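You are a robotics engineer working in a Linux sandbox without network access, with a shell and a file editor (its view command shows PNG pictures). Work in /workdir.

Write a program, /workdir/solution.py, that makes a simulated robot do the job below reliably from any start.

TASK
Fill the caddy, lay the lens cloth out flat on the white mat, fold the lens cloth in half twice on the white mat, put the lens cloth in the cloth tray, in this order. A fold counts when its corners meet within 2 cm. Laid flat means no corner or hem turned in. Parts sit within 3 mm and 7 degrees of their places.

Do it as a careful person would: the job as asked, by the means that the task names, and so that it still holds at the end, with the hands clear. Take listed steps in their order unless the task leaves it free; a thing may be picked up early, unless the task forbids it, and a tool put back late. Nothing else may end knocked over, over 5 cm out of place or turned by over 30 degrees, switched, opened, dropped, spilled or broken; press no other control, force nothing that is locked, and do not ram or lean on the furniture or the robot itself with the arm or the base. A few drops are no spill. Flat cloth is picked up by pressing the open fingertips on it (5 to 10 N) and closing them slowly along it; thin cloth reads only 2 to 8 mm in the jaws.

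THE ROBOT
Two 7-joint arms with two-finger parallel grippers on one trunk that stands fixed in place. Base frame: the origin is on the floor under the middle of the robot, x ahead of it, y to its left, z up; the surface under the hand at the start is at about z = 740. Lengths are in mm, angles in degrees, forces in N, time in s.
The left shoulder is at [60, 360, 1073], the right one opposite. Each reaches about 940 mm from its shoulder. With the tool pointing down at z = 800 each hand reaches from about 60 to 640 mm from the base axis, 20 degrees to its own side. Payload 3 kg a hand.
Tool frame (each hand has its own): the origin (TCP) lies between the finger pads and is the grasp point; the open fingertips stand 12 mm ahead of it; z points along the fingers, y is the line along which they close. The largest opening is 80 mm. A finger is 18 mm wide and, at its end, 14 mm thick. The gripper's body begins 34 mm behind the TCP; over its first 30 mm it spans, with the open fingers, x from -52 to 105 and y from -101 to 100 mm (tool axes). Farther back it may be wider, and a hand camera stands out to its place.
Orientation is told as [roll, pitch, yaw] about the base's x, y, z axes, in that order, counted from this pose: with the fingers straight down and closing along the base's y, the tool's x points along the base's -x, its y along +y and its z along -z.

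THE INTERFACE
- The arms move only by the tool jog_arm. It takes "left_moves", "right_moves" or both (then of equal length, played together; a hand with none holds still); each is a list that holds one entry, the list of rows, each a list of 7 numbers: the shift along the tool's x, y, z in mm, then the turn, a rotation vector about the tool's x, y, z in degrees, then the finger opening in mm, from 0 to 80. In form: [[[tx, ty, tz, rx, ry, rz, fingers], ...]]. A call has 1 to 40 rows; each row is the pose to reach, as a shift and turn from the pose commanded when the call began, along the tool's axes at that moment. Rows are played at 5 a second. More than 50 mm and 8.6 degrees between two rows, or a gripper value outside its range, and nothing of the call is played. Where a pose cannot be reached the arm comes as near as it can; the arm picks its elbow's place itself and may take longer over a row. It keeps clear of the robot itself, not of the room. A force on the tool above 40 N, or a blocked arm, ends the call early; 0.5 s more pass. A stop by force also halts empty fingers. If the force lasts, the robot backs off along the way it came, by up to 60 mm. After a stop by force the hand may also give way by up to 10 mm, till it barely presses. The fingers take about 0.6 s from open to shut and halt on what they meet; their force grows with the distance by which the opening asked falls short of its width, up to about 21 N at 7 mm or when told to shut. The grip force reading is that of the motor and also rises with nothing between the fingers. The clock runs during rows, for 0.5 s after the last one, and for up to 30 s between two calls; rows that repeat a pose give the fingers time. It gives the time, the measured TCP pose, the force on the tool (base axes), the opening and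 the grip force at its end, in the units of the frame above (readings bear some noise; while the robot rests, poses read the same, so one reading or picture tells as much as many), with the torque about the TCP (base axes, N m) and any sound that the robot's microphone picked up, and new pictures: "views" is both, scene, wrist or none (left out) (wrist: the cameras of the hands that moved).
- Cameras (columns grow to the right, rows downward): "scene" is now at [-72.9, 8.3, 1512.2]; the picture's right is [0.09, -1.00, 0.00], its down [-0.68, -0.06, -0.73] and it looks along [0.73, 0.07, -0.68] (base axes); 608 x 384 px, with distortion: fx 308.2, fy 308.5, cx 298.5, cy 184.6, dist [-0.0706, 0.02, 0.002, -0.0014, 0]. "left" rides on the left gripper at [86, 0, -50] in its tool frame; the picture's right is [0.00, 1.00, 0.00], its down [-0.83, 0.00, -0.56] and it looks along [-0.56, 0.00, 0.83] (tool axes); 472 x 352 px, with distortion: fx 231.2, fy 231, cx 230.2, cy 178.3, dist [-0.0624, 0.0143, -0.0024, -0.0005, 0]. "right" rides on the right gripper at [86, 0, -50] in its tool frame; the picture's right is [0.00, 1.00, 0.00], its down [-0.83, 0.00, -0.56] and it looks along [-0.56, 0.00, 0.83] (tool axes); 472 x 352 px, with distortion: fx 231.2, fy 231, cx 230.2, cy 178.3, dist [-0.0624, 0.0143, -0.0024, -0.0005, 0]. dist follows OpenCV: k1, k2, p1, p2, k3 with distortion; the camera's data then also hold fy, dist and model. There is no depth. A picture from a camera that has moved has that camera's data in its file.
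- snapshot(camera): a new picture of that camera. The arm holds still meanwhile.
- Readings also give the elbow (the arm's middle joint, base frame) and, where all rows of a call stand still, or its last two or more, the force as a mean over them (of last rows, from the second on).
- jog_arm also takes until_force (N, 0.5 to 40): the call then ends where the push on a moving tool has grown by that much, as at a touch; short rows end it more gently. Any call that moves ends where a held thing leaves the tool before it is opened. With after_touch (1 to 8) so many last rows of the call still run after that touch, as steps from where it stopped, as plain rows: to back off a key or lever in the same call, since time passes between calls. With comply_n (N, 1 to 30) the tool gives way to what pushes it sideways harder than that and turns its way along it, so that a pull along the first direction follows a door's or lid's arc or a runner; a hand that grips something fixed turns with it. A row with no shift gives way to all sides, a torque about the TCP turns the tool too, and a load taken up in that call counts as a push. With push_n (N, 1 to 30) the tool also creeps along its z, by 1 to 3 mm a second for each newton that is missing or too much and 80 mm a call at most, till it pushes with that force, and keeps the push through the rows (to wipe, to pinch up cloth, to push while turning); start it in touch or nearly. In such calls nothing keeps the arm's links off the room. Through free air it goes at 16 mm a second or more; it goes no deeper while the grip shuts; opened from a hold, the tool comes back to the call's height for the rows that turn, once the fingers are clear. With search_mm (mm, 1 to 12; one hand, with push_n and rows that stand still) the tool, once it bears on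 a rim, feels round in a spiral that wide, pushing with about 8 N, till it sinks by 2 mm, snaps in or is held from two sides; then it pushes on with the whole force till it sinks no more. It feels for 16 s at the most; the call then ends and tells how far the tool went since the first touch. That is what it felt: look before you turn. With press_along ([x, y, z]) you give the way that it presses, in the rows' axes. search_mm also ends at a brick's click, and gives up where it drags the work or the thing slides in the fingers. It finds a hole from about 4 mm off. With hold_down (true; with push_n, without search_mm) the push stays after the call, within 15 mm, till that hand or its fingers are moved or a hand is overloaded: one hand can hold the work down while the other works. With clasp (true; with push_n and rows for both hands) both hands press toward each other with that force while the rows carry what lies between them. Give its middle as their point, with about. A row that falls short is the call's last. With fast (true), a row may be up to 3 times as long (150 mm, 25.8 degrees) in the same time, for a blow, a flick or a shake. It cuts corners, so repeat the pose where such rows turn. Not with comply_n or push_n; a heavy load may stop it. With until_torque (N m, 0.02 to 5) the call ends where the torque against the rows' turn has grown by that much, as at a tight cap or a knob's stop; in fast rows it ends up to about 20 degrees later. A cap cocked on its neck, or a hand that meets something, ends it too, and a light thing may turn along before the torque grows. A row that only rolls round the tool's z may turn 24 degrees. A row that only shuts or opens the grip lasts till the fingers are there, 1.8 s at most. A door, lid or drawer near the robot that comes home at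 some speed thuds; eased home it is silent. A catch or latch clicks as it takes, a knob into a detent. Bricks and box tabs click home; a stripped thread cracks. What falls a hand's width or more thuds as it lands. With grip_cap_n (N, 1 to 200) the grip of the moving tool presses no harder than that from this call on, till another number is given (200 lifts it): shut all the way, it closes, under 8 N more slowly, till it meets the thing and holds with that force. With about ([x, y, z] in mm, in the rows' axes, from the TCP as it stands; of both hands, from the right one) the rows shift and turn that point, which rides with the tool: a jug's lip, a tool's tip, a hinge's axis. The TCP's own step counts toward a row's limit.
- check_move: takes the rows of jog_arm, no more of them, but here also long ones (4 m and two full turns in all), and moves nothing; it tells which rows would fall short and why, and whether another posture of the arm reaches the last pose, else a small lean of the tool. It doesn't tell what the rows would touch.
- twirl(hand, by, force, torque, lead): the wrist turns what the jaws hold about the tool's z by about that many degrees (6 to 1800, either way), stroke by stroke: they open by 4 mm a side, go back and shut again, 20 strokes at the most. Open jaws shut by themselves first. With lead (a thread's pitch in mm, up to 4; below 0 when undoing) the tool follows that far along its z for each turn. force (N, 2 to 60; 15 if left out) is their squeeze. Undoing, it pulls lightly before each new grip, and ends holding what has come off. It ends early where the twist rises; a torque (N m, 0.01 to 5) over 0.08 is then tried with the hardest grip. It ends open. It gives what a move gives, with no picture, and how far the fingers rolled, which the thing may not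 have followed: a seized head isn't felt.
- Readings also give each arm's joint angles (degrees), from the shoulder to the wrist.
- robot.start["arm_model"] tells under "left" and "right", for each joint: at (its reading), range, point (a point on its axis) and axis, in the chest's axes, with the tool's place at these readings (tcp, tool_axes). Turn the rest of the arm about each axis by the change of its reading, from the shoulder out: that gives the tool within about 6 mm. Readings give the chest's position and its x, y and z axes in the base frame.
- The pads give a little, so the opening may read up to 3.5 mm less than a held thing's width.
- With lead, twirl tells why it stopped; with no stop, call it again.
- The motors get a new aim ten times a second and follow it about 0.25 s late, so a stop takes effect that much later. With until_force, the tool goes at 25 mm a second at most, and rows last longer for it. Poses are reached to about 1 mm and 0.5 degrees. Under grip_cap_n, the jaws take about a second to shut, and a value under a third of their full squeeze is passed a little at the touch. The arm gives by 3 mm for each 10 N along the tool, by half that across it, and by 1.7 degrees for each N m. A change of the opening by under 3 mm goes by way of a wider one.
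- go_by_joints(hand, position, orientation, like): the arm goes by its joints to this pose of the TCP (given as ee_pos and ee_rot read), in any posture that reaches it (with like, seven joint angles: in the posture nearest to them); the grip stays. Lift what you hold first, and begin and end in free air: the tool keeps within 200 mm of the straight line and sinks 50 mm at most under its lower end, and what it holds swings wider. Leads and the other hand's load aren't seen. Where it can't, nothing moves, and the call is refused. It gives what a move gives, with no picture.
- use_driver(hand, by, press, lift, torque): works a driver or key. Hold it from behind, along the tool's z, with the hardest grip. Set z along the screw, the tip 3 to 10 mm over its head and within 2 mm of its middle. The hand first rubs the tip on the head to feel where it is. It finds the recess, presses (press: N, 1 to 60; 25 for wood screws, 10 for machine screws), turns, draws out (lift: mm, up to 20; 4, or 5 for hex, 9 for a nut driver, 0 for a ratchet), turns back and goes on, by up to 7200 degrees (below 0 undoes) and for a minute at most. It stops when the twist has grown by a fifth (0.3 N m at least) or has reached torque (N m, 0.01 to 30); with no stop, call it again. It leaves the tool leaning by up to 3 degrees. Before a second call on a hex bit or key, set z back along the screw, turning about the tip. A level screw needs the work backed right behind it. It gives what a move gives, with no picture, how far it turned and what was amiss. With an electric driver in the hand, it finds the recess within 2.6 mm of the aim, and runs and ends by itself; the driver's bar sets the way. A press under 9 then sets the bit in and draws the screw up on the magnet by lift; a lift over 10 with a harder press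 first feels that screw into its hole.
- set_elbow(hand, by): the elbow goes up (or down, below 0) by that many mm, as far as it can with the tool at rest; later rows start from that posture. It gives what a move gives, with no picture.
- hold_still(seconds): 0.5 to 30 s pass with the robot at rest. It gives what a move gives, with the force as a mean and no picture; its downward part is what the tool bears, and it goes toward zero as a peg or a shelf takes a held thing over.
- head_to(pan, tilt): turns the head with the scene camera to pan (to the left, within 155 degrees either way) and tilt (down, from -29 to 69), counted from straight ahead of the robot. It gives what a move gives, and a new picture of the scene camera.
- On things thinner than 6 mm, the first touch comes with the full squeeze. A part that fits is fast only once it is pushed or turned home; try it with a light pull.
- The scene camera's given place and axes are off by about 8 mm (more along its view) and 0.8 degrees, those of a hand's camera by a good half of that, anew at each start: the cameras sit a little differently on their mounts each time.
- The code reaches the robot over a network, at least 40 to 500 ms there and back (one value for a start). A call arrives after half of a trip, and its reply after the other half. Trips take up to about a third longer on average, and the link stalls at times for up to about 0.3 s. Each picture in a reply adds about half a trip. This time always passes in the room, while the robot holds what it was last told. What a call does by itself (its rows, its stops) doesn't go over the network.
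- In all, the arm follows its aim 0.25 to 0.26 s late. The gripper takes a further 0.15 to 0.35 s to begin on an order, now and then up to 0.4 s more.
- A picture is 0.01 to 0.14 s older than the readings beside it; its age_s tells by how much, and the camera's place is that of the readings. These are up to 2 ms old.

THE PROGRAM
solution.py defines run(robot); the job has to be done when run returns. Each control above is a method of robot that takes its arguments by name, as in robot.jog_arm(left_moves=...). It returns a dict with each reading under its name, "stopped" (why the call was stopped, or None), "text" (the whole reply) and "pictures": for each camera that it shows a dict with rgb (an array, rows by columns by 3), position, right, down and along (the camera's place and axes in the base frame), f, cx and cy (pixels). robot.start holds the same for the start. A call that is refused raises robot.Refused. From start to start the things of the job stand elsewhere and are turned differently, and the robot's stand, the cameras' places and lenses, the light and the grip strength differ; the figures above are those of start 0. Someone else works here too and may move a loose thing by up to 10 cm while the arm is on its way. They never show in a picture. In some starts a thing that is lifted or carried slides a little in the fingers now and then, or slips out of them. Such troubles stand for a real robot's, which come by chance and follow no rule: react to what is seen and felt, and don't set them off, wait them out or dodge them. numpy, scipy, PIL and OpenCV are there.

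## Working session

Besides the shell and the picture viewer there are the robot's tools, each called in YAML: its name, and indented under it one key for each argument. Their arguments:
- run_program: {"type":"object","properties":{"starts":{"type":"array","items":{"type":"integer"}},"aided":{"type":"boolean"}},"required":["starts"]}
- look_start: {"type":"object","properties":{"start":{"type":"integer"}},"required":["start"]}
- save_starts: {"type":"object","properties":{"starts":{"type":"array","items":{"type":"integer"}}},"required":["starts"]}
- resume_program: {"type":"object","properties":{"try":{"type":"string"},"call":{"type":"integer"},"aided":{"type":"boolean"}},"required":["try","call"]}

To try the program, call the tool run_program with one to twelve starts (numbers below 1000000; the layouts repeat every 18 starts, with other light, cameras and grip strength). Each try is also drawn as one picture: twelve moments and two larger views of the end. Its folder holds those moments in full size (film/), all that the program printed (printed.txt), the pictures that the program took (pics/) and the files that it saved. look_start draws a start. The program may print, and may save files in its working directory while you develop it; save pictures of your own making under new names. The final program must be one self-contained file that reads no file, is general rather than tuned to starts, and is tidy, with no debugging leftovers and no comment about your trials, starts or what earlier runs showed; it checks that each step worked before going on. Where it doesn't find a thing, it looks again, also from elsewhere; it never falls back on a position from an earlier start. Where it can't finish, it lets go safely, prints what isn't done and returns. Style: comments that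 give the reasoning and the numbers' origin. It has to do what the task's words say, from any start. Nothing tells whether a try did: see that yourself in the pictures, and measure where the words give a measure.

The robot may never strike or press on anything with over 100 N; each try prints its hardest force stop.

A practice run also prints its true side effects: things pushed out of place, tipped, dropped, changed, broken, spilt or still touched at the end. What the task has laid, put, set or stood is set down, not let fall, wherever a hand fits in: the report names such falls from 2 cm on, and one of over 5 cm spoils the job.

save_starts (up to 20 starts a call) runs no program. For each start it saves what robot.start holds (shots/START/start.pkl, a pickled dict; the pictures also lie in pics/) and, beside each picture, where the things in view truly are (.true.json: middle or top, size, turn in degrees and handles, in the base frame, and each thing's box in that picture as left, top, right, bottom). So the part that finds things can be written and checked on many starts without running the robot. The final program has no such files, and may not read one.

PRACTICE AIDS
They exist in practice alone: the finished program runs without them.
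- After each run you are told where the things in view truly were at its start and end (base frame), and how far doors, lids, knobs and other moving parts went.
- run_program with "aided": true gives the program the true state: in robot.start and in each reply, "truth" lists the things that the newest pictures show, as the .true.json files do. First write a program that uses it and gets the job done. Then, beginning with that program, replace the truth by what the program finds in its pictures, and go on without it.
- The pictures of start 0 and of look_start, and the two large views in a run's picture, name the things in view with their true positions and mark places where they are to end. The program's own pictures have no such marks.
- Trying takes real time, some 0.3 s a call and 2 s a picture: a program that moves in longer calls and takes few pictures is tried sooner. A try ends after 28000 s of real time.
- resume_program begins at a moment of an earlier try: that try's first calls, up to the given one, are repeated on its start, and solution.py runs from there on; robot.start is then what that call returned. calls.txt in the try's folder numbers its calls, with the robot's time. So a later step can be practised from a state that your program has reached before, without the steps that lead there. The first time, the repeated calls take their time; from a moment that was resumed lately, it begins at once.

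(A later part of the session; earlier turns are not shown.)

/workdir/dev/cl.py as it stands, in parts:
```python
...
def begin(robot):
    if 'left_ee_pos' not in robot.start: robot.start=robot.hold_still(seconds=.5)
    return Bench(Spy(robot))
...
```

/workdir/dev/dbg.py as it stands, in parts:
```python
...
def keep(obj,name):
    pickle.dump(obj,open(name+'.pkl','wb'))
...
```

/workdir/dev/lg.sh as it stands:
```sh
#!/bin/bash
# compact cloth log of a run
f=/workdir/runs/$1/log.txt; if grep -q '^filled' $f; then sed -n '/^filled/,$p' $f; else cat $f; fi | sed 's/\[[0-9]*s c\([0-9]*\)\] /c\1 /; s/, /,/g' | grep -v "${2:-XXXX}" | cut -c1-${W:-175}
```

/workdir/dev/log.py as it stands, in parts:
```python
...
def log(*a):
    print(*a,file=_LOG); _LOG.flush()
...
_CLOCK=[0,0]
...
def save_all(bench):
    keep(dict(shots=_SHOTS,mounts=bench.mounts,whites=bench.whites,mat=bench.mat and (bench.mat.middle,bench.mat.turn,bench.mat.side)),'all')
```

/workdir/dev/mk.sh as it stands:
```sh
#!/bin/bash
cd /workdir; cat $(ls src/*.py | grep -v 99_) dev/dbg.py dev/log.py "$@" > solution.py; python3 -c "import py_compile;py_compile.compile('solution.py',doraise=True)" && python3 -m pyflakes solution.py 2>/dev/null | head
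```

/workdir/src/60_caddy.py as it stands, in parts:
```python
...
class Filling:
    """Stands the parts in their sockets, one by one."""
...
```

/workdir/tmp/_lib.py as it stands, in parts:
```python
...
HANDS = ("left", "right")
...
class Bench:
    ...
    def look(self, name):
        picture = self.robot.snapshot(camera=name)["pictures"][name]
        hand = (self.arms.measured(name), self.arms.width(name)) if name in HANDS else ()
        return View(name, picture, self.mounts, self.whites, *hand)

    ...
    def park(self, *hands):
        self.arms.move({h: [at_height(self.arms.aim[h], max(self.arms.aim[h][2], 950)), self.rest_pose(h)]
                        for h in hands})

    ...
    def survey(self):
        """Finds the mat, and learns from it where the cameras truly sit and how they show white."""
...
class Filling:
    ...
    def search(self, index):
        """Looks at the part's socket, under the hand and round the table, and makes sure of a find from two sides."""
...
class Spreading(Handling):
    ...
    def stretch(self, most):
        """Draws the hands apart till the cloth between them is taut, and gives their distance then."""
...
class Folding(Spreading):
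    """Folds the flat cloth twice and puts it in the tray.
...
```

```bash
cd /workdir && cat src/00_head.py src/10_arms.py
```

```text
"""Fill the lens-cleaning caddy, lay the lens cloth flat on the mat, fold it twice and put it in its tray.

Lengths are in mm, angles in degrees, forces in N, places in the base frame.
"""
import itertools

import cv2
import numpy as np
from scipy import ndimage
from scipy.optimize import least_squares, minimize
from scipy.spatial.distance import cdist
from scipy.spatial.transform import Rotation


class Trouble(Exception):
    """A step that cannot be finished."""


def unit(v):
    v = np.asarray(v, float)
    return v / max(np.linalg.norm(v), 1e-9)


def heading(degrees):
    return np.array([np.cos(np.radians(degrees)), np.sin(np.radians(degrees))])


def azimuth(v):
    return float(np.degrees(np.arctan2(v[1], v[0])))


def wrap(degrees, period=360.0):
    return (degrees + period / 2) % period - period / 2


def left_of(v):
    return np.array([-v[1], v[0]])


def dist(a, b):
    return float(np.linalg.norm(np.asarray(a, float) - np.asarray(b, float)))


# ---------------------------------------------------------------------------------------------- arms
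#
# A pose is [x, y, z, yaw, lean_x, lean_y]: the tool points down, is turned by yaw about the vertical, and its
# fingers then swing toward the lean vector by that vector's length. The hand camera looks toward the azimuth
# "yaw" and the fingers close across it. Yaw is never wrapped, so straight lines between poses wind the wrist
# in a known way.

HANDS = ("left", "right")
SIDE = {"left": 1.0, "right": -1.0}
OTHER = {"left": "right", "right": "left"}
SHOULDER = {h: np.array([60.0, 360.0 * SIDE[h], 1073.0]) for h in HANDS}
DOWN = np.diag([-1.0, 1.0, -1.0])
TIP = 12.0              # the fingertips stand this far ahead of the TCP
# Sections of a finger from its tip back: tool z, half its width, and how far its inner and outer faces lie outside
# the pad's plane. The tip's figures are the task's, the flare behind the pad was read from the hand cameras.
FINGER = ((12.0, 9.0, 0.0, 14.0), (-9.0, 9.0, 0.0, 16.0), (-34.0, 11.0, 6.0, 30.0))
PALM = ((-52.0, 105.0), (-101.0, 101.0), (-200.0, -34.0))      # the task's figures, taken on up to the wrist
# Within that box the hand is a flat body and, as the pictures show, a narrow bracket with the camera.
BODY, BRACKET = ((-52.0, 52.0), *PALM[1:]), (PALM[0], (-28.0, 28.0), PALM[2])
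# From the arm model: shoulder to wrist centre at full stretch, and the wrist centre's offsets from the TCP.
STRETCH, WRIST_BACK, WRIST_ASIDE = 719.0, 207.0, 88.0
# The last joint turns from -209 to 119, so yaw may differ this much from the arm's own azimuth (left arm;
# the right one is its mirror image). 20 degrees are kept in hand, since the elbow's place shifts the limit.
YAW_RANGE = (-189.0, 99.0)


def pose(xy, z, yaw=0.0, lean=(0.0, 0.0)):
    return np.array([xy[0], xy[1], z, yaw, lean[0], lean[1]], float)


def shifted(p, x=0.0, y=0.0, z=0.0):
    return p + [x, y, z, 0, 0, 0]


def at_height(p, z):
    return shifted(p, z=z - p[2])


def swing(lean):
    return Rotation.from_rotvec([lean[1], -lean[0], 0.0], degrees=True).as_matrix()


def axes(p):
    """The tool's x, y and z as columns."""
    c, s = heading(p[3])
    return swing(p[4:]) @ np.array([[c, -s, 0], [s, c, 0], [0, 0, 1]]) @ DOWN


def pose_of(position, rotation, near_yaw):
    z = rotation[:, 2]
    lean = unit(z[:2]) * np.degrees(np.arccos(np.clip(-z[2], -1, 1)))
    yaw = azimuth((swing(lean).T @ rotation @ DOWN)[:, 0])
    return np.array([*position, near_yaw + wrap(yaw - near_yaw), *lean])


def tipped(p, pivot, toward, degrees):
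    """The pose turned about a pivot, so that what stood upright leans that way."""
    turn = swing(-degrees * np.asarray(toward))
    return pose_of(pivot + turn @ (p[:3] - pivot), turn @ axes(p), p[3])


def spun(p, pivot, degrees):
    """The pose turned about the vertical through a pivot."""
    return pose(pivot + turned(p[:2] - pivot, degrees), p[2], p[3] + degrees, turned(p[4:], degrees))


def on_edge(xy, z, yaw, lean):
    """The pose that has the fingertips' low edge at this point, or their middle if they are level."""
    p = pose(xy, z, yaw, lean)
    tool = axes(p)
    return shifted(p, *-(tool @ [-FINGER[0][1] * np.sign(round(tool[2, 0], 2)), 0, TIP]))


def outward(hand, xy):
    return unit(np.asarray(xy[:2]) - SHOULDER[hand][:2])


def spare_reach(hand, p):
    """How much farther the arm could stretch at this pose; below 0 it falls short."""
    z = axes(p)[:, 2]
    to_shoulder = SHOULDER[hand] - (p[:3] - WRIST_BACK * z)
    along = to_shoulder @ z
    return STRETCH - np.hypot(along, np.linalg.norm(to_shoulder - along * z) - WRIST_ASIDE)


def yaw_room(hand, p):
    """Degrees left before the wrist's stop."""
    turn = SIDE[hand] * (p[3] - azimuth(outward(hand, p)))
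    return min(turn - YAW_RANGE[0], YAW_RANGE[1] - turn)


def within_reach(hand, p, spare=15.0, most=70.0):
    """The pose, leaned outward just as far as the reach needs."""
    q = p.copy()
    while spare_reach(hand, q) < spare and np.linalg.norm(q[4:]) < most:
        q[4:] += outward(hand, q)
    return q


def hand_gap(p, opening, points, palm=PALM):
    """The least room between the hand and these points; below 0 they would touch."""
    q = (points - p[:3]) @ axes(p)
    heights, half, inner, outer = np.array(FINGER[::-1]).T
    x, y, z = abs(q[:, 0]), abs(q[:, 1]) - opening / 2, q[:, 2]
    fingers = [x - np.interp(z, heights, half), np.interp(z, heights, inner) - y, y - np.interp(z, heights, outer),
               z - TIP]
    low, high = np.array(palm).T
    return float(min(np.max(fingers, 0).min(), np.maximum(low - q, q - high).max(1).min()))


def palm_corners(p):
    return p[:3] + np.array(list(itertools.product(*PALM))) @ axes(p).T


def palm_height(p):
    return palm_corners(p)[:, 2].min()


class Arms:
    """Moves the hands through poses and keeps the newest readings."""

    def __init__(self, robot):
        self.robot = robot
        self.reply = robot.start
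        self.aim = {h: np.zeros(6) for h in HANDS}
        self.opening = {h: float(np.clip(robot.start[h + "_gripper_width"], 0, 80)) for h in HANDS}
        self.sync(HANDS)

    def measured(self, hand):
        rotation = Rotation.from_euler("xyz", self.reply[hand + "_ee_rot"], degrees=True).as_matrix() @ DOWN
        return pose_of(self.reply[hand + "_ee_pos"], rotation, self.aim[hand][3])

    def width(self, hand):
        return self.reply[hand + "_gripper_width"]

    def force(self, hand):
        return np.array(self.reply[hand + "_force"], float)

    def move(self, ways, step=45.0, turn=8.0, rest=0, **options):
        """ways: for each hand a list of poses, or of (pose, opening); both lists are played in step.

        step and turn are the most that a row may shift and turn, rest the number of rows that stand still at
        the end. Tells whether the way was played to its end.
        """
        rows = {h: [(self.aim[h], self.opening[h])] for h in ways}
        for leg in zip(*ways.values()):
            goals = {h: w if isinstance(w, tuple) else (w, rows[h][-1][1]) for h, w in zip(ways, leg)}
            gaps = {h: goals[h][0] - rows[h][-1][0] for h in ways}
            count = max(max(np.linalg.norm(d[:3]) / step, (abs(d[3]) + np.linalg.norm(d[4:])) / turn, 1)
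                        for d in gaps.values())
            count = int(np.ceil(count - 1e-6))
            for h in ways:
                start = rows[h][-1][0]
                rows[h] += [(start + gaps[h] * (i + 1) / count, goals[h][1]) for i in range(count)]
        return self.play({h: r[1:] + r[-1:] * rest for h, r in rows.items()}, **options)

    def play(self, rows, **options):
        """Plays (pose, opening) rows, in as many calls as it takes."""
        while any(rows.values()):
            moves = {h: self._relative(h, r[:40]) for h, r in rows.items()}
            count = min(len(m) for m in moves.values())
            self.reply = self.robot.jog_arm(**{h + "_moves": [m[:count]] for h, m in moves.items()}, **options)
            for h in rows:
                goal, self.opening[h] = rows[h][count - 1]
                self.aim[h] = goal.copy()
                # After a stop, a push or a pose out of reach the robot aims at where the tool has got to.
                astray = dist(self.measured(h)[:3], goal[:3]) > 12
                if self.reply["stopped"] or "push_n" in options or astray:
                    self.aim[h] = self.measured(h)
            if self.reply["stopped"]:
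                return False
            rows = {h: r[count:] for h, r in rows.items()}
        return True

    def _relative(self, hand, rows):
        """Rows in the tool's axes, as far as a rotation vector tells them without doubt (under a half turn)."""
        start, base, out = self.aim[hand], axes(self.aim[hand]), []
        for p, opening in rows:
            turn = Rotation.from_matrix(base.T @ axes(p)).as_rotvec(degrees=True)
            if np.linalg.norm(turn) > 165:
                break
            out.append([float(v) for v in (*(base.T @ (p[:3] - start[:3])), *turn, np.clip(opening, 0, 80))])
        return out

    def go(self, hand, *way, **options):
        return self.move({hand: list(way)}, **options)

    def trim(self, hand, goal):
        """Takes out what is left between the resting tool and the goal."""
        for _ in range(2):
            now = self.measured(hand)
            if dist(now[:3], goal[:3]) < 0.4 and dist(now[3:], goal[3:]) < 0.4:
                break
            self.aim[hand] = now
            self.go(hand, goal, rest=2)
        self.aim[hand] = goal.copy()

    def sync(self, hands):
        """Takes the aim from the readings. After a push they agree only once the tool is in free air again."""
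        for hand in hands:
            self.aim[hand] = self.measured(hand)

    def grip(self, openings, rows=3, **options):
        """Sets the fingers of one hand or of both, with the tool standing still."""
        return self.play({h: [(self.aim[h], w)] * rows for h, w in openings.items()}, **options)

    def wait(self, seconds):
        self.reply = self.robot.hold_still(seconds=seconds)
```

```bash
cd /workdir && cat dev/restore.py && cat > dev/full.py <<'E'
def run(robot):
    b=begin(robot)
    try:
        b.survey(); Filling(b).run(); log('filled',f'c{_CLOCK[1]} {_CLOCK[0]:.0f}s real {time.time()-_T0:.0f}')
        keep(dict(obstacles=b.obstacles,tray=(b.tray.middle,b.tray.turn)),'bench')
        Folding(b).run(); log(f'DONE c{_CLOCK[1]} {_CLOCK[0]:.0f}s')
        b.park(*HANDS)
    except (Trouble,Mishap,robot.Refused) as e: log('TROUBLE',e); print('TROUBLE',e); b.look('left'); b.look('right'); b.look('scene')
    finally: save_all(b); log('real',round(time.time()-_T0))
E
dev/mk.sh dev/cl.py dev/cadlog.py dev/full.py; grep -n "note\|verdict\|self.found\|self.moved" src/60_caddy.py; nproc
```

```text
import sys,pickle,numpy as np
sys.path.insert(0,'/workdir/dev')
from shots import *
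r=lambda a:[round(float(x),3) for x in a]
out={}
for run in sys.argv[1:]:
    d=pickle.load(open(f'/workdir/runs/{run}/all.pkl','rb')); vs,mat=load(run); t=L.find_tray(vs[:6]); cad=L.find_caddy(vs[:6],mat)
    out[run]=({k:r(v) for k,v in d['mounts'].items()},{k:r(v) for k,v in d['whites'].items()},(r(mat.middle),float(mat.turn),float(mat.side)),(r(t.middle),t.turn,190),(r(cad.middle),float(cad.turn)),float(d['shots'][0]['pic']['f']))
print(f'''
_REST={out}
def restore(b):
    f=b.robot.snapshot(camera='scene')['pictures']['scene']['f']
    mo,wh,mat,tray,cad,_=min(_REST.values(),key=lambda r:abs(r[5]-f))
    b.mounts.update({{k:np.array(v) for k,v in mo.items()}}); b.whites.update({{k:np.array(v) for k,v in wh.items()}})
    b.mat=Square(*mat); b.tray=Square(*tray); c=Caddy(np.array(cad[0]),cad[1]); parts=make_parts()
    for i,p in enumerate(parts): p.place,p.axes=lifted(c.socket(i),Caddy.FLOOR),np.eye(3)
    b.obstacles=np.concatenate([c.skin()]+[p.skin() for p in parts]); b.first_views=[b.look('scene')]
    for h in HANDS:
        if b.arms.width(h)<14: b.arms.opening[h]=0
''')
42:        self.moved = (float(np.linalg.norm(after - before, axis=1).mean()), float(new / old))
44:        if self.moved[0] > 6 and new > 1.6 * old:
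138:        self.found = contrast
148:        """Looks for the part in these pictures, and notes where it is. Gives the match, or 0."""
219:        self.verdict = (down[0], up[0])
240:        """Gives the pose and the opening for taking the part, and notes the pose for setting it down.
405:        self.note = []
432:            self.note.append((self.found, self.caddy.middle, toward, arms.measured(hand)[2] - level[2] + deep))
2
```

run_program:
  starts: [0,1,2,3,6,13,14,16]
  aided: true

```text
start 0: the program ran to its end; ended at 1390 s after 566 calls; force stops 4, the hardest at 40 N; side effects: none; picture: runs/070_start0/film.png
truly, at the start (base frame, mm): air blower middle [728.0, 377.0, 794.0], turned 11.0 degrees; fluid bottle middle [697.0, 539.0, 782.0], turned 88.0 degrees; swab tube middle [704.0, 437.0, 780.0], turned -103.0 degrees; dust brush middle [677.0, 316.0, 773.0], turned 123.0 degrees; tissue pack middle [609.0, 508.0, 770.0], turned -55.0 degrees; lens cloth middle [636.0, -218.0, 760.0], its own corners [[706.0, -206.0, 741.0], [669.0, -293.0, 753.0], [651.0, -304.0, 744.0], [641.0, -154.0, 741.0]], 22% lying open; white mat top [740.0, 100.0, 742.0], turned -90.0 degrees; clean tray top [850.0, -239.0, 744.0], turned -83.0 degrees; cloth tray middle [850.0, -239.0, 750.0], turned -83.0 degrees
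truly, at the end (base frame, mm): air blower middle [810.0, 508.0, 802.0], turned 11.0 degrees; lens cloth middle [678.0, 78.0, 743.0], its own corners [[538.0, -57.0, 741.0], [539.0, 215.0, 741.0], [815.0, 216.0, 743.0], [814.0, -61.0, 743.0]], 99% lying open; white mat top [740.0, 100.0, 742.0], turned -90.0 degrees; caddy middle [810.0, 415.0, 752.0], turned -90.0 degrees; cloth tray middle [850.0, -239.0, 750.0], turned -83.0 degrees
TROUBLE the cloth would not lie as it should

start 1: the program ran to its end; ended at 2678 s after 1136 calls; force stops 3, the hardest at 40 N; side effects: none; picture: runs/070_start1/film.png
truly, at the start (base frame, mm): air blower middle [585.0, 291.0, 794.0], turned -29.0 degrees; fluid bottle middle [756.0, 276.0, 782.0], turned 165.0 degrees; swab tube middle [618.0, 166.0, 780.0], turned 29.0 degrees; dust brush middle [587.0, 12.0, 773.0], turned -112.0 degrees; tissue pack middle [678.0, 201.0, 770.0], turned -48.0 degrees; lens cloth middle [607.0, -513.0, 756.0], its own corners [[699.0, -506.0, 741.0], [651.0, -594.0, 741.0], [576.0, -590.0, 741.0], [525.0, -395.0, 738.0]], 33% lying open; white mat top [740.0, -200.0, 742.0], turned -90.0 degrees; clean tray top [943.0, -471.0, 744.0], turned -73.0 degrees; caddy middle [810.0, 115.0, 752.0], turned -90.0 degrees
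truly, at the end (base frame, mm): air blower middle [808.0, 206.0, 802.0], turned -29.0 degrees; fluid bottle middle [808.0, 152.0, 790.0], turned -76.0 degrees; swab tube middle [807.0, 105.0, 788.0], turned 29.0 degrees; dust brush middle [807.0, 62.0, 781.0], turned -111.0 degrees; tissue pack middle [806.0, 19.0, 778.0], turned 0.0 degrees; lens cloth middle [652.0, -81.0, 762.0], its own corners [[631.0, -166.0, 751.0], [682.0, -70.0, 743.0], [663.0, 39.0, 741.0], [623.0, -33.0, 743.0]], 23% lying open; white mat top [740.0, -200.0, 742.0], turned -90.0 degrees; clean tray top [943.0, -471.0, 744.0], turned -73.0 degrees; caddy middle [807.0, 114.0, 752.0], turned -90.0 degrees
TROUBLE the cloth would not lie as it should

start 2: the program ran to its end; ended at 346 s after 154 calls; force stops 1, the hardest at 46 N; side effects: none; picture: runs/070_start2/film.png
truly, at the start (base frame, mm): air blower middle [714.0, 406.0, 794.0], turned 121.0 degrees; fluid bottle middle [716.0, 522.0, 782.0], turned -25.0 degrees; swab tube middle [568.0, 359.0, 780.0], turned -107.0 degrees; dust brush middle [699.0, 295.0, 773.0], turned 11.0 degrees; tissue pack middle [689.0, 217.0, 772.0], turned 107.0 degrees; lens cloth middle [609.0, -196.0, 764.0], its own corners [[689.0, -186.0, 741.0], [662.0, -259.0, 741.0], [588.0, -286.0, 749.0], [614.0, -101.0, 741.0]], 22% lying open; white mat top [740.0, 100.0, 742.0], turned -90.0 degrees; clean tray top [918.0, -220.0, 744.0], turned -67.0 degrees; caddy middle [810.0, 415.0, 752.0], turned -90.0 degrees
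truly, at the end (base frame, mm): air blower middle [819.0, 506.0, 804.0], turned 123.0 degrees; fluid bottle middle [779.0, 481.0, 765.0], turned -94.0 degrees; swab tube middle [568.0, 359.0, 780.0], turned -107.0 degrees; dust brush middle [699.0, 295.0, 773.0], turned 11.0 degrees; tissue pack middle [689.0, 217.0, 772.0], turned 107.0 degrees; lens cloth middle [609.0, -196.0, 764.0], its own corners [[689.0, -186.0, 741.0], [662.0, -259.0, 741.0], [588.0, -286.0, 749.0], [614.0, -101.0, 741.0]], 22% lying open; white mat top [740.0, 100.0, 742.0], turned -90.0 degrees; clean tray top [918.0, -220.0, 744.0], turned -67.0 degrees; caddy middle [811.0, 415.0, 752.0], turned -90.0 degrees; leaflet middle [1105.0, 174.0, 873.0], turned -88.0 degrees
TROUBLE the fluid bottle is not in the caddy

start 3: the program ran to its end; ended at 984 s after 505 calls; force stops 0; side effects: none; picture: runs/070_start3/film.png
truly, at the start (base frame, mm): air blower middle [641.0, 382.0, 795.0], turned -2.0 degrees; fluid bottle middle [738.0, 602.0, 782.0], turned -110.0 degrees; swab tube middle [682.0, 479.0, 780.0], turned 5.0 degrees; dust brush middle [744.0, 401.0, 773.0], turned -40.0 degrees; tissue pack middle [574.0, 432.0, 770.0], turned 60.0 degrees; lens cloth middle [578.0, -101.0, 754.0], its own corners [[684.0, -131.0, 741.0], [614.0, -177.0, 740.0], [546.0, -177.0, 741.0], [555.0, -40.0, 761.0]], 33% lying open; white mat top [740.0, 200.0, 742.0], turned -90.0 degrees; clean tray top [893.0, -94.0, 744.0], turned -97.0 degrees; cloth tray middle [893.0, -94.0, 750.0], turned -97.0 degrees
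truly, at the end (base frame, mm): air blower middle [810.0, 607.0, 802.0], turned -3.0 degrees; fluid bottle middle [810.0, 554.0, 790.0], turned -6.0 degrees; swab tube middle [809.0, 506.0, 788.0], turned 5.0 degrees; dust brush middle [809.0, 463.0, 781.0], turned -39.0 degrees; tissue pack middle [809.0, 420.0, 778.0], turned 1.0 degrees; lens cloth middle [671.0, 77.0, 773.0], its own corners [[655.0, 148.0, 743.0], [689.0, 33.0, 745.0], [685.0, 19.0, 741.0], [629.0, 61.0, 748.0]], 14% lying open; white mat top [740.0, 200.0, 742.0], turned -90.0 degrees; clean tray top [893.0, -94.0, 744.0], turned -97.0 degrees; caddy middle [810.0, 515.0, 752.0], turned -90.0 degrees; cloth tray middle [893.0, -94.0, 750.0], turned -97.0 degrees
TROUBLE the cloth would not lie as it should

start 6: the program ran to its end; ended at 1282 s after 533 calls; force stops 0; side effects: none; picture: runs/070_start6/film.png
truly, at the start (base frame, mm): air blower middle [689.0, 542.0, 794.0], turned -101.0 degrees; fluid bottle middle [663.0, 451.0, 782.0], turned 97.0 degrees; swab tube middle [717.0, 263.0, 782.0], turned 116.0 degrees; dust brush middle [761.0, 340.0, 775.0], turned 160.0 degrees; tissue pack middle [575.0, 649.0, 770.0], turned -100.0 degrees; lens cloth middle [599.0, -106.0, 760.0], its own corners [[663.0, -75.0, 741.0], [662.0, -163.0, 752.0], [612.0, -182.0, 741.0], [598.0, -16.0, 741.0]], 21% lying open; white mat top [740.0, 200.0, 742.0], turned -90.0 degrees; clean tray top [896.0, -119.0, 744.0], turned -105.0 degrees; caddy middle [810.0, 515.0, 752.0], turned -90.0 degrees
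truly, at the end (base frame, mm): air blower middle [809.0, 607.0, 802.0], turned -102.0 degrees; fluid bottle middle [809.0, 552.0, 790.0], turned 112.0 degrees; swab tube middle [809.0, 506.0, 788.0], turned 116.0 degrees; dust brush middle [809.0, 462.0, 781.0], turned 159.0 degrees; tissue pack middle [808.0, 420.0, 778.0], turned -179.0 degrees; lens cloth middle [828.0, -50.0, 766.0], its own corners [[862.0, -118.0, 745.0], [830.0, 84.0, 743.0], [858.0, -97.0, 745.0], [783.0, -84.0, 744.0]], 30% lying open; white mat top [740.0, 200.0, 742.0], turned -90.0 degrees; clean tray top [896.0, -119.0, 744.0], turned -105.0 degrees; cloth tray middle [896.0, -119.0, 750.0], turned -105.0 degrees
TROUBLE the cloth would not lie as it should

start 13: the program ran to its end; ended at 1669 s after 774 calls; force stops 2, the hardest at 40 N; side effects: none; picture: runs/070_start13/film.png
truly, at the start (base frame, mm): air blower middle [583.0, 677.0, 794.0], turned -127.0 degrees; fluid bottle middle [741.0, 503.0, 782.0], turned -174.0 degrees; swab tube middle [674.0, 491.0, 780.0], turned -142.0 degrees; dust brush middle [605.0, 539.0, 773.0], turned -141.0 degrees; tissue pack middle [674.0, 548.0, 770.0], turned -6.0 degrees; lens cloth middle [558.0, -72.0, 748.0], its own corners [[652.0, -91.0, 741.0], [598.0, -146.0, 740.0], [528.0, -136.0, 692.0], [517.0, 63.0, 727.0]], 30% lying open; white mat top [740.0, 250.0, 742.0], turned -90.0 degrees; clean tray top [836.0, -68.0, 744.0], turned -88.0 degrees; cloth tray middle [836.0, -68.0, 750.0], turned -88.0 degrees; caddy middle [810.0, 565.0, 752.0], turned -90.0 degrees
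truly, at the end (base frame, mm): air blower middle [809.0, 658.0, 802.0], turned -128.0 degrees; fluid bottle middle [808.0, 603.0, 790.0], turned 36.0 degrees; swab tube middle [808.0, 557.0, 788.0], turned -142.0 degrees; tissue pack middle [808.0, 471.0, 778.0], turned 0.0 degrees; lens cloth middle [623.0, 131.0, 750.0], its own corners [[565.0, 315.0, 741.0], [714.0, 115.0, 743.0], [613.0, -27.0, 741.0], [699.0, 166.0, 762.0]], 43% lying open; clean tray top [836.0, -68.0, 744.0], turned -88.0 degrees; cloth tray middle [836.0, -68.0, 750.0], turned -88.0 degrees
TROUBLE the cloth would not lie as it should

start 14: the program ran to its end; ended at 1698 s after 661 calls; force stops 7, the hardest at 40 N; side effects: none; picture: runs/070_start14/film.png
truly, at the start (base frame, mm): air blower middle [608.0, 350.0, 796.0], turned -59.0 degrees; fluid bottle middle [608.0, 483.0, 782.0], turned -17.0 degrees; swab tube middle [623.0, 623.0, 780.0], turned 135.0 degrees; dust brush middle [702.0, 423.0, 773.0], turned -38.0 degrees; tissue pack middle [728.0, 514.0, 770.0], turned 2.0 degrees; lens cloth middle [612.0, -78.0, 759.0], its own corners [[701.0, -104.0, 741.0], [644.0, -161.0, 741.0], [555.0, -154.0, 741.0], [650.0, -49.0, 771.0]], 26% lying open; white mat top [740.0, 200.0, 742.0], turned -90.0 degrees; clean tray top [925.0, -114.0, 744.0], turned -64.0 degrees
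truly, at the end (base frame, mm): lens cloth middle [678.0, 187.0, 743.0], its own corners [[810.0, 46.0, 747.0], [537.0, 57.0, 748.0], [544.0, 329.0, 742.0], [817.0, 321.0, 743.0]], 100% lying open; white mat top [740.0, 200.0, 742.0], turned -90.0 degrees
TROUBLE the cloth would not lie as it should

start 16: the program ran to its end; ended at 1436 s after 560 calls; force stops 1, the hardest at 40 N; side effects: none; picture: runs/070_start16/film.png
truly, at the start (base frame, mm): air blower middle [692.0, 411.0, 794.0], turned -64.0 degrees; fluid bottle middle [668.0, 549.0, 782.0], turned -121.0 degrees; swab tube middle [655.0, 301.0, 780.0], turned 85.0 degrees; dust brush middle [741.0, 160.0, 775.0], turned 176.0 degrees; tissue pack middle [695.0, 341.0, 770.0], turned -177.0 degrees; lens cloth middle [609.0, -225.0, 757.0], its own corners [[692.0, -250.0, 741.0], [596.0, -316.0, 752.0], [563.0, -292.0, 741.0], [581.0, -95.0, 764.0]], 33% lying open; white mat top [740.0, 100.0, 742.0], turned -90.0 degrees; clean tray top [851.0, -208.0, 744.0], turned -90.0 degrees; caddy middle [810.0, 415.0, 752.0], turned -90.0 degrees
truly, at the end (base frame, mm): air blower middle [810.0, 507.0, 802.0], turned -64.0 degrees; fluid bottle middle [810.0, 452.0, 790.0], turned -121.0 degrees; swab tube middle [809.0, 406.0, 788.0], turned 85.0 degrees; dust brush middle [810.0, 363.0, 781.0], turned 176.0 degrees; tissue pack middle [808.0, 320.0, 778.0], turned 180.0 degrees; lens cloth middle [780.0, 109.0, 765.0], its own corners [[833.0, 99.0, 750.0], [885.0, 161.0, 748.0], [817.0, 180.0, 744.0], [706.0, 64.0, 759.0]], 30% lying open; white mat top [740.0, 100.0, 742.0], turned -90.0 degrees; clean tray top [851.0, -208.0, 744.0], turned -90.0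 degrees; caddy middle [809.0, 415.0, 752.0], turned -90.0 degrees; leaflet middle [1092.0, 103.0, 873.0], turned -94.0 degrees
TROUBLE the cloth would not lie as it should
```

```bash
cd /workdir; for s in 0 14; do echo == $s; W=165 dev/lg.sh 070_start$s 'tip shot\|pinch' | head -60; done
```

```text
== 0
filled c86 155s real 195
c88 SEE shot 33 a0.194 at [630,-221] t-27 [167,134] blunt 81 hems 0  TRUE [[706,-206],[669,-293],[651,-304],[641,-154]] sides [83,95,22,150] max 150 top 802 open 0.2
  > gather c88
  > hold_diagonal c92
   MOVED shot 34 lens cloth [ 636. -218.  760.] -> [ 672.   20. 1180.] tilt None
   MOVED shot 37 lens cloth [ 672.   20. 1180.] -> [ 672.  -20. 1090.] tilt None
c113 stretch(410) -> 302.80
   MOVED shot 40 lens cloth [ 673.  -20. 1090.] -> [ 679.   24. 1048.] tilt None
c125 stretch(410) -> 371.00
  > hold_neighbours c125
   MOVED shot 43 lens cloth [ 678.   22. 1048.] -> [618. -16. 751.] tilt None
c136 stretch(300) -> 210.00
   MOVED shot 44 lens cloth [618. -16. 751.] -> [632.  48. 746.] tilt None
c141 SEE shot 44 a0.702 at [643,49] t10 [250,265] blunt 54 hems 0  TRUE [[788,-49],[590,-33],[572,150],[733,173]] sides [228,199,184,162] max 294 top 775 open 0.75
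  > gather c141
  > hold_diagonal c145
   MOVED shot 45 lens cloth [632.  48. 746.] -> [ 675.   18. 1055.] tilt None
   MOVED shot 48 lens cloth [ 676.   17. 1055.] -> [ 681.  -27. 1078.] tilt None
c166 stretch(410) -> 305.20
   MOVED shot 51 lens cloth [ 681.  -26. 1078.] -> [ 687.   29. 1058.] tilt None
  MISHAP c176 in hold_diagonal: the cloth is not in the fingers [0.0,1.8]
   MOVED shot 54 lens cloth [ 687.   27. 1058.] -> [727. 124. 760.] tilt None
c184 SEE shot 54 a0.231 at [732,133] t2 [210,134] blunt 75 hems 0  TRUE [[636,62],[735,75],[739,172],[798,169]] sides [194,99,97,59] max 194 top 800 open 0.25
  > gather c184
  > hold_diagonal c188
   MOVED shot 55 lens cloth [727. 124. 760.] -> [ 668.   -4. 1146.] tilt None
   MOVED shot 58 lens cloth [ 668.   -4. 1146.] -> [679.  14. 999.] tilt None
c209 stretch(410) -> 389.61
  > hold_neighbours c209
   MOVED shot 61 lens cloth [677.  17. 999.] -> [632.   2. 746.] tilt None
c220 stretch(300) -> 237.50
   MOVED shot 62 lens cloth [632.   2. 746.] -> [637.  78. 744.] tilt None
c225 SEE shot 62 a0.790 at [650,78] t5 [245,273] blunt 17 hems 2  TRUE [[584,-53],[771,-46],[757,221],[552,201]] sides [256,187,267,206] max 330 top 758 open 0.84
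  > iron c225
c229 !! jog_arm stopped: stopped in row 13 (left hand): the force on the tool passed its limit at 40 N (the readings are from after the stop); the commanded pose is 
  MISHAP c229 in iron: stopped in row 13 (left hand): the force on the tool passed its limit at 40 N (the readings are from after the stop); the commanded pose is no
   MOVED shot 63 lens cloth [637.  78. 744.] -> [653.  80. 744.] tilt None
c234 SEE shot 63 a0.796 at [666,77] t3 [244,278] blunt 20 hems 2  TRUE [[596,-53],[785,-47],[782,222],[573,207]] sides [261,189,269,209] max 332 top 760 open 0.85
  > iron c234
c238 !! jog_arm stopped: stopped in row 12 (right hand): the force on the tool passed its limit at 40 N (the readings are from after the stop); the commanded pose is
  MISHAP c238 in iron: stopped in row 12 (right hand): the force on the tool passed its limit at 40 N (the readings are from after the stop); the commanded pose is n
   MOVED shot 64 lens cloth [653.  80. 744.] -> [665.  84. 744.] tilt None
c243 SEE shot 64 a0.790 at [678,82] t1 [241,276] blunt 17 hems 2  TRUE [[601,-46],[789,-46],[799,223],[592,215]] sides [261,188,269,207] max 334 top 759 open 0.84
  > iron c243
c247 !! jog_arm stopped: stopped in row 13 (right hand): the force on the tool passed its limit at 40 N (the readings are from after the stop); the commanded pose is
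  MISHAP c247 in iron: stopped in row 13 (right hand): the force on the tool passed its limit at 40 N (the readings are from after the stop); the commanded pose is n
   MOVED shot 65 lens cloth [665.  84. 744.] -> [683.  91. 744.] tilt None
c252 SEE shot 65 a0.785 at [698,88] t-2 [243,275] blunt 17 hems 2  TRUE [[611,-34],[798,-49],[826,221],[619,226]] sides [260,187,271,207] max 334 top 760 open 0.84
  > iron c252
c256 !! jog_arm stopped: stopped in row 13 (right hand): the force on the tool passed its limit at 40 N (the readings are from after the stop); the commanded pose is
  MISHAP c256 in iron: stopped in row 13 (right hand): the force on the tool passed its limit at 40 N (the readings are from after the stop); the commanded pose is n
   MOVED shot 66 lens cloth [683.  91. 744.] -> [699.  98. 744.] tilt None
c261 SEE shot 66 a0.782 at [712,96] t-4 [242,272] blunt 15 hems 2  TRUE [[622,-24],[808,-47],[846,225],[640,233]] sides [257,187,274,206] max 335 top 759 open 0.84
  > iron c261
   MOVED shot 67 lens cloth [699.  98. 744.] -> [711.  99. 744.] tilt None
c269 SEE shot 67 a0.793 at [724,97] t-7 [242,277] blunt 17 hems 2  TRUE [[629,-21],[816,-51],[861,221],[655,238]] sides [260,189,275,206] max 335 top 760 open 0.85
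  > take_hem c269
  MISHAP c272 in take_hem: the cloth is not in the fingers [0.1,0.0]
c276 SEE shot 68 a0.776 at [720,99] t-8 [241,276] blunt 15 hems 2  TRUE [[637,-19],[811,-52],[859,219],[652,238]] sides [257,177,275,207] max 331 top 758 open 0.84
  > iron c276
== 14
filled c114 199s real 234
c116 SEE shot 42 a0.238 at [609,-92] t31 [165,154] blunt 61 hems 0  TRUE [[701,-104],[644,-161],[555,-154],[650,-49]] sides [80,80,89,144] max 154 top 796 open 0.26
  > gather c116
  > hold_diagonal c120
   MOVED shot 43 lens cloth [612. -78. 759.] -> [ 677.   85. 1146.] tilt None
   MOVED shot 46 lens cloth [ 677.   85. 1146.] -> [ 685.   34. 1077.] tilt None
c141 stretch(410) -> 350.70
  > hold_neighbours c141
   MOVED shot 49 lens cloth [ 686.   35. 1077.] -> [625.  95. 749.] tilt None
c152 stretch(300) -> 217.91
   MOVED shot 50 lens cloth [625.  95. 749.] -> [627. 152. 744.] tilt None
c157 SEE shot 50 a0.759 at [644,150] t-3 [242,273] blunt 35 hems 2  TRUE [[551,21],[732,11],[772,281],[563,284]] sides [263,181,272,209] max 341 top 762 open 0.81
  > iron c157
c161 !! jog_arm stopped: stopped in row 19 (right hand): the force on the tool passed its limit at 40 N (the readings are from after the stop); the commanded pose is
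  MISHAP c161 in iron: stopped in row 19 (right hand): the force on the tool passed its limit at 40 N (the readings are from after the stop); the commanded pose is n
c162 !! jog_arm stopped: stopped in row 1 (right hand): the force on the tool passed its limit at 40 N (the readings are from after the stop); the commanded pose is 
   MOVED shot 51 lens cloth [627. 152. 744.] -> [695. 195. 744.] tilt None
c166 SEE shot 51 a0.762 at [709,193] t-11 [237,286] blunt 33 hems 2  TRUE [[595,72],[786,44],[852,311],[648,332]] sides [265,193,275,205] max 351 top 757 open 0.83
  > take_hem c166
  > lay_away c171
   MOVED shot 52 lens cloth [695. 195. 744.] -> [706. 123. 745.] tilt None
c176 SEE shot 52 a0.843 at [701,119] t4 [253,283] blunt 24 hems 2  TRUE [[585,-23],[814,-3],[777,257],[568,252]] sides [275,229,262,209] max 354 top 766 open 0.86
  > iron c176
c180 !! jog_arm stopped: stopped in row 15 (left hand): the force on the tool passed its limit at 40 N (the readings are from after the stop); the commanded pose is 
  MISHAP c180 in iron: stopped in row 15 (left hand): the force on the tool passed its limit at 40 N (the readings are from after the stop); the commanded pose is no
   MOVED shot 53 lens cloth [706. 123. 745.] -> [713. 129. 744.] tilt None
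c185 SEE shot 53 a0.808 at [704,127] t7 [250,277] blunt 22 hems 2  TRUE [[599,-26],[814,12],[780,267],[569,250]] sides [277,218,257,211] max 344 top 758 open 0.85
  > iron c185
   MOVED shot 54 lens cloth [713. 129. 744.] -> [742. 157. 745.] tilt None
c193 SEE shot 54 a0.768 at [733,153] t5 [235,277] blunt 30 hems 2  TRUE [[629,4],[826,29],[796,288],[605,279]] sides [276,198,260,191] max 334 top 761 open 0.8
  > take_hem c193
  > lay_away c198
   MOVED shot 55 lens cloth [742. 157. 745.] -> [715. 142. 744.] tilt None
c203 SEE shot 55 a0.750 at [703,141] t1 [222,282] blunt 18 hems 2  TRUE [[754,7],[600,2],[593,275],[753,275]] sides [268,154,273,160] max 313 top 764 open 0.76
  > gather c203
  > hold_diagonal c208
   MOVED shot 56 lens cloth [715. 142. 744.] -> [ 683.   69. 1058.] tilt None
   MOVED shot 59 lens cloth [ 684.   68. 1058.] -> [ 682.   31. 1062.] tilt None
c229 stretch(410) -> 370.41
  > hold_neighbours c229
   MOVED shot 62 lens cloth [ 682.   33. 1062.] -> [625.  93. 752.] tilt None
c240 stretch(300) -> 244.20
   MOVED shot 63 lens cloth [625.  93. 752.] -> [623. 155. 744.] tilt None
c245 SEE shot 63 a0.730 at [636,154] t0 [234,290] blunt 38 hems 2  TRUE [[548,6],[580,269],[749,297],[741,26]] sides [194,265,171,271] max 354 top 759 open 0.78
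  > take_hem c245
  > lay_away c250
   MOVED shot 64 lens cloth [623. 155. 744.] -> [709. 135. 745.] tilt None
c255 SEE shot 64 a0.815 at [702,136] t1 [250,278] blunt 20 hems 2  TRUE [[582,-9],[581,265],[782,268],[797,10]] sides [215,274,201,258] max 342 top 772 open 0.83
  > iron c255
c259 !! jog_arm stopped: stopped in row 11 (left hand): the force on the tool passed its limit at 40 N (the readings are from after the stop); the commanded pose is 
  MISHAP c259 in iron: stopped in row 11 (left hand): the force on the tool passed its limit at 40 N (the readings are from after the stop); the commanded pose is no
   MOVED shot 65 lens cloth [709. 135. 745.] -> [715. 144. 745.] tilt None
c264 SEE shot 65 a0.795 at [705,146] t4 [245,280] blunt 27 hems 2  TRUE [[592,-3],[583,267],[769,274],[801,14]] sides [209,270,186,261] max 334 top 770 open 0.83
  > iron c264
c268 !! jog_arm stopped: stopped in row 13 (left hand): the force on the tool passed its limit at 40 N (the readings are from after the stop); the commanded pose is 
  MISHAP c268 in iron: stopped in row 13 (left hand): the force on the tool passed its limit at 40 N (the readings are from after the stop); the commanded pose is no
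   MOVED shot 66 lens cloth [715. 144. 745.] -> [717. 146. 745.] tilt None
c273 SEE shot 66 a0.769 at [708,143] t5 [238,275] blunt 24 hems 2  TRUE [[604,-6],[583,267],[770,273],[808,25]] sides [206,273,187,250] max 330 top 762 open 0.8
  > take_hem c273
  > lay_away c278
```

```bash
cd /workdir && grep -H '^real\|^filled' runs/070_*/log.txt | sed 's/runs.070_//; s/.log.txt//' | paste - - ; cat > dev/brief.py <<'E'
import sys,re
for run in sys.argv[1:]:
    print('==',run); t=open(f'/workdir/runs/{run}/log.txt').read()
    if '\nfilled' in t: t=t[t.index('\nfilled'):]
    line=''
    for l in t.split('\n'):
        l=l.replace(', ',',')
        m=re.match(r'\[(\d+)s c(\d+)\] SEE shot (\d+) a(\S+) at (\S+) t(\S+) (\S+) blunt (\d+) hems (\d) ?(PART)? ?(.*)',l)
        if m:
            if line: print(line)
            tr=re.search(r'sides (\S+) max (\d+) top (\d+)',m[11])
            line=f"c{m[2]} #{m[3]} a{m[4][1:4]} {m[5]} t{m[6]} {m[7]} b{m[8]} h{m[9]}{' PART' if m[10] else ''} "+(f"s{tr[1]} z{int(tr[3])-742}" if tr else '')
        elif l.startswith('  > '): line+=' >'+{'gather':'G','hold_diagonal':'D','hold_neighbours':'N','take_hem':'H','lay_away':'A','iron':'I'}.get(l.split()[1],l.split()[1])
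        elif 'stretch(' in l: line+=' '+l.split('-> ')[1].split('.')[0]
        elif 'MISHAP' in l: line+=' !'+re.sub(r'the |is not in |stopped in ','',l.split(': ',1)[1])[:22]
        elif l.startswith(('TROUBLE','DONE')): line+=' '+l
    print(line)
E
python3 dev/brief.py 070_start0 070_start14
```

```text
start0:filled c86 155s real 195	start0:real 2448
start1:filled c88 161s real 177	start1:real 8516
start13:filled c87 160s real 197	start13:real 5097
start14:filled c114 199s real 234	start14:real 3941
start16:filled c85 162s real 192	start16:real 2701
start2:real 341	start3:filled c84 149s real 199
start3:real 1920	start6:filled c84 152s real 178
start6:real 2946	
== 070_start0
c88 #33 a.19 [630,-221] t-27 [167,134] b81 h0 s[83,95,22,150] z60 >G >D 302 371 >N 210
c141 #44 a.70 [643,49] t10 [250,265] b54 h0 s[228,199,184,162] z33 >G >D 305 !cloth fingers [0.0,1.8
c184 #54 a.23 [732,133] t2 [210,134] b75 h0 s[194,99,97,59] z58 >G >D 389 >N 237
c225 #62 a.79 [650,78] t5 [245,273] b17 h2 s[256,187,267,206] z16 >I !row 13 (left hand): fo
c234 #63 a.79 [666,77] t3 [244,278] b20 h2 s[261,189,269,209] z18 >I !row 12 (right hand): f
c243 #64 a.79 [678,82] t1 [241,276] b17 h2 s[261,188,269,207] z17 >I !row 13 (right hand): f
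c252 #65 a.78 [698,88] t-2 [243,275] b17 h2 s[260,187,271,207] z18 >I !row 13 (right hand): f
c261 #66 a.78 [712,96] t-4 [242,272] b15 h2 s[257,187,274,206] z17 >I
c269 #67 a.79 [724,97] t-7 [242,277] b17 h2 s[260,189,275,206] z18 >H !cloth fingers [0.1,0.0
c276 #68 a.77 [720,99] t-8 [241,276] b15 h2 s[257,177,275,207] z16 >I
c282 #69 a.89 [674,99] t2 [270,277] b32 h4 s[255,259,278,256] z23 >I !hands did not get to t
c290 #70 a.89 [675,100] t2 [270,278] b35 h4 s[255,259,278,256] z23 >I !hands did not get to t
c298 #71 a.89 [675,100] t2 [271,278] b34 h4 s[255,259,278,256] z23 >I !hands did not get to t
c306 #72 a.89 [675,100] t2 [270,278] b33 h4 s[255,259,278,256] z23 >I !hands did not get to t
c314 #73 a.89 [675,100] t2 [270,278] b33 h4 s[255,259,278,256] z23 >H !row 9 (left hand): hel
c321 #74 a.89 [675,100] t1 [269,277] b26 h4 s[257,256,277,258] z22 >I !hands did not get to t
c329 #75 a.89 [674,100] t1 [270,277] b32 h4 s[257,256,277,258] z22 >I !hands did not get to t
c337 #76 a.89 [674,101] t1 [269,278] b32 h4 s[257,256,277,258] z22 >I !hands did not get to t
c345 #77 a.89 [674,100] t1 [267,277] b30 h4 s[257,256,277,258] z22 >I !hands did not get to t
c353 #78 a.89 [674,101] t1 [269,278] b32 h4 s[257,256,277,258] z22 >I !hands did not get to t
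c361 #79 a.89 [673,100] t1 [267,279] b32 h4 s[257,256,277,258] z22 >G !hands did not get to t
c368 #80 a.89 [674,100] t1 [268,277] b31 h4 s[257,256,277,258] z22 >I !hands did not get to t
c376 #81 a.89 [674,100] t1 [269,277] b31 h4 s[257,256,277,258] z22 >I !hands did not get to t
c384 #82 a.89 [673,100] t1 [268,277] b31 h4 s[257,256,277,258] z22 >I !hands did not get to t
c392 #83 a.89 [673,100] t1 [267,278] b31 h4 s[257,256,277,258] z22 >I !hands did not get to t
c400 #84 a.89 [674,100] t1 [270,277] b32 h4 s[257,256,277,258] z22 >I !hands did not get to t
c408 #85 a.89 [674,101] t1 [270,278] b33 h4 s[257,256,277,258] z22 >H >A
c418 #86 a.71 [709,46] t-1 [225,291] b43 h2 s[255,171,275,124] z22 >H >A
c428 #87 a.79 [726,49] t-9 [265,269] b48 h3 s[260,257,268,172] z27 >G >D !cloth fingers [3.2,0.1
c448 #91 a.24 [699,77] t15 [141,175] b43 h0 s[135,58,70,93] z63 >G >D 357 >N 251
c489 #99 a.68 [635,54] t-5 [214,278] b34 h2 s[133,264,171,255] z15 >H >A
c499 #100 a.81 [720,30] t-1 [252,280] b22 h2 s[233,268,222,256] z36 >I
c505 #101 a.95 [687,65] t-3 [280,280] b17 h4 s[271,274,276,269] z7 >I
c513 #102 a.95 [692,68] t-4 [279,281] b16 h4 s[275,272,275,271] z8 >I
c521 #103 a.95 [699,72] t-4 [280,279] b17 h4 s[274,270,275,272] z8 >I
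c527 #104 a.95 [677,73] t-2 [284,276] b14 h4 s[278,273,276,273] z7 >I
c535 #105 a.94 [684,76] t-3 [281,277] b16 h4 s[274,272,273,273] z8 >H >A
c545 #106 a.81 [728,40] t1 [244,277] b13 h2 s[226,276,222,259] z30 >I
c551 #107 a.94 [685,60] t-4 [278,279] b18 h4 s[268,277,275,267] z13 >I
c559 #108 a.92 [714,82] t-2 [283,277] b18 h4 s[272,269,275,275] z11 >I TROUBLE the cloth would not lie as it should
== 070_start14
c116 #42 a.23 [609,-92] t31 [165,154] b61 h0 s[80,80,89,144] z54 >G >D 350 >N 217
c157 #50 a.75 [644,150] t-3 [242,273] b35 h2 s[263,181,272,209] z20 >I !row 19 (right hand): f
c166 #51 a.76 [709,193] t-11 [237,286] b33 h2 s[265,193,275,205] z15 >H >A
c176 #52 a.84 [701,119] t4 [253,283] b24 h2 s[275,229,262,209] z24 >I !row 15 (left hand): fo
c185 #53 a.80 [704,127] t7 [250,277] b22 h2 s[277,218,257,211] z16 >I
c193 #54 a.76 [733,153] t5 [235,277] b30 h2 s[276,198,260,191] z19 >H >A
c203 #55 a.75 [703,141] t1 [222,282] b18 h2 s[268,154,273,160] z22 >G >D 370 >N 244
c245 #63 a.73 [636,154] t0 [234,290] b38 h2 s[194,265,171,271] z17 >H >A
c255 #64 a.81 [702,136] t1 [250,278] b20 h2 s[215,274,201,258] z30 >I !row 11 (left hand): fo
c264 #65 a.79 [705,146] t4 [245,280] b27 h2 s[209,270,186,261] z28 >I !row 13 (left hand): fo
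c273 #66 a.76 [708,143] t5 [238,275] b24 h2 s[206,273,187,250] z20 >H >A
c283 #67 a.75 [706,139] t3 [226,281] b27 h2 s[143,266,166,274] z25 >G >D !cloth fingers [2.4,0.0
c315 #74 a.20 [725,135] t14 [164,143] b71 h0 s[115,76,77,87] z67 >G >D !cloth fingers [8.2,0.0
c335 #78 a.13 [696,173] t-29 [155,98] b58 h0 s[152,131,16,30] z72 >G >D 391 >N 243
c376 #86 a.69 [625,152] t1 [225,295] b48 h2 s[264,201,257,140] z19 >H >A
c386 #87 a.78 [692,135] t2 [241,278] b25 h2 s[273,205,252,217] z34 >I !row 14 (left hand): fo
c395 #88 a.75 [699,140] t5 [243,271] b32 h1 s[273,211,244,203] z23 >I
c403 #89 a.73 [727,157] t5 [231,269] b32 h1 s[272,189,234,188] z24 >H >A
c413 #90 a.76 [700,144] t0 [234,274] b22 h2 s[265,159,268,165] z14 >G >D 340 >N 222
c455 #98 a.66 [640,149] t3 [211,274] b32 h2 s[246,214,273,138] z42 >H !row 8 (left hand): hel
c462 #99 a.67 [639,145] t3 [210,278] b28 h1 s[249,205,274,137] z43 >H >A
c472 #100 a.83 [702,137] t2 [253,287] b28 h2 s[268,210,263,221] z33 >I !row 12 (left hand): fo
c481 #101 a.76 [707,144] t4 [238,273] b26 h2 s[265,201,257,184] z24 >G >D !cloth fingers [0.3,2.1
c502 #105 a.24 [754,220] t2 [221,122] b68 h0 s[132,99,76,81] z65 >G >D 343 >N 212
c543 #113 a.71 [616,148] t1 [229,272] b41 h2 s[273,210,265,145] z17 >H >A
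c553 #114 a.79 [700,144] t0 [246,282] b22 h2 s[262,231,269,196] z32 >I
c561 #115 a.79 [731,170] t2 [249,272] b38 h1 s[241,232,265,177] z16 >I
c567 #116 a.91 [681,178] t-1 [281,278] b56 h2 s[224,267,271,244] z18 >I
c575 #117 a.93 [696,183] t-4 [282,278] b52 h2 s[236,270,269,229] z13 >I
c583 #118 a.92 [713,192] t-5 [280,278] b55 h2 s[232,268,267,224] z13 >I
c589 #119 a.94 [682,182] t-1 [283,276] b39 h2 s[237,274,269,251] z13 >H !row 17 (left hand): he
c596 #120 a.90 [678,182] t-1 [273,277] b36 h3 s[238,271,269,226] z14 >I
c604 #121 a.92 [705,194] t-5 [277,277] b35 h2 s[244,268,272,234] z11 >I
c610 #122 a.94 [681,187] t-1 [285,275] b23 h4 s[247,273,269,267] z16 >I
c618 #123 a.93 [698,193] t-2 [278,276] b27 h2 s[246,269,270,255] z10 >I
c626 #124 a.93 [714,196] t-5 [277,277] b31 h2 s[245,272,271,252] z9 >I
c632 #125 a.95 [680,184] t-0 [280,276] b20 h4 s[262,274,272,271] z12 >G !hands did not get to t
c638 #126 a.95 [682,185] t0 [282,276] b22 h4 s[262,274,272,271] z12 >I
c646 #127 a.94 [702,193] t-6 [277,277] b19 h4 s[274,264,273,271] z12 >I
c654 #128 a.94 [708,197] t-7 [277,278] b14 h4 s[275,270,273,271] z9 >I TROUBLE the cloth would not lie as it should
```

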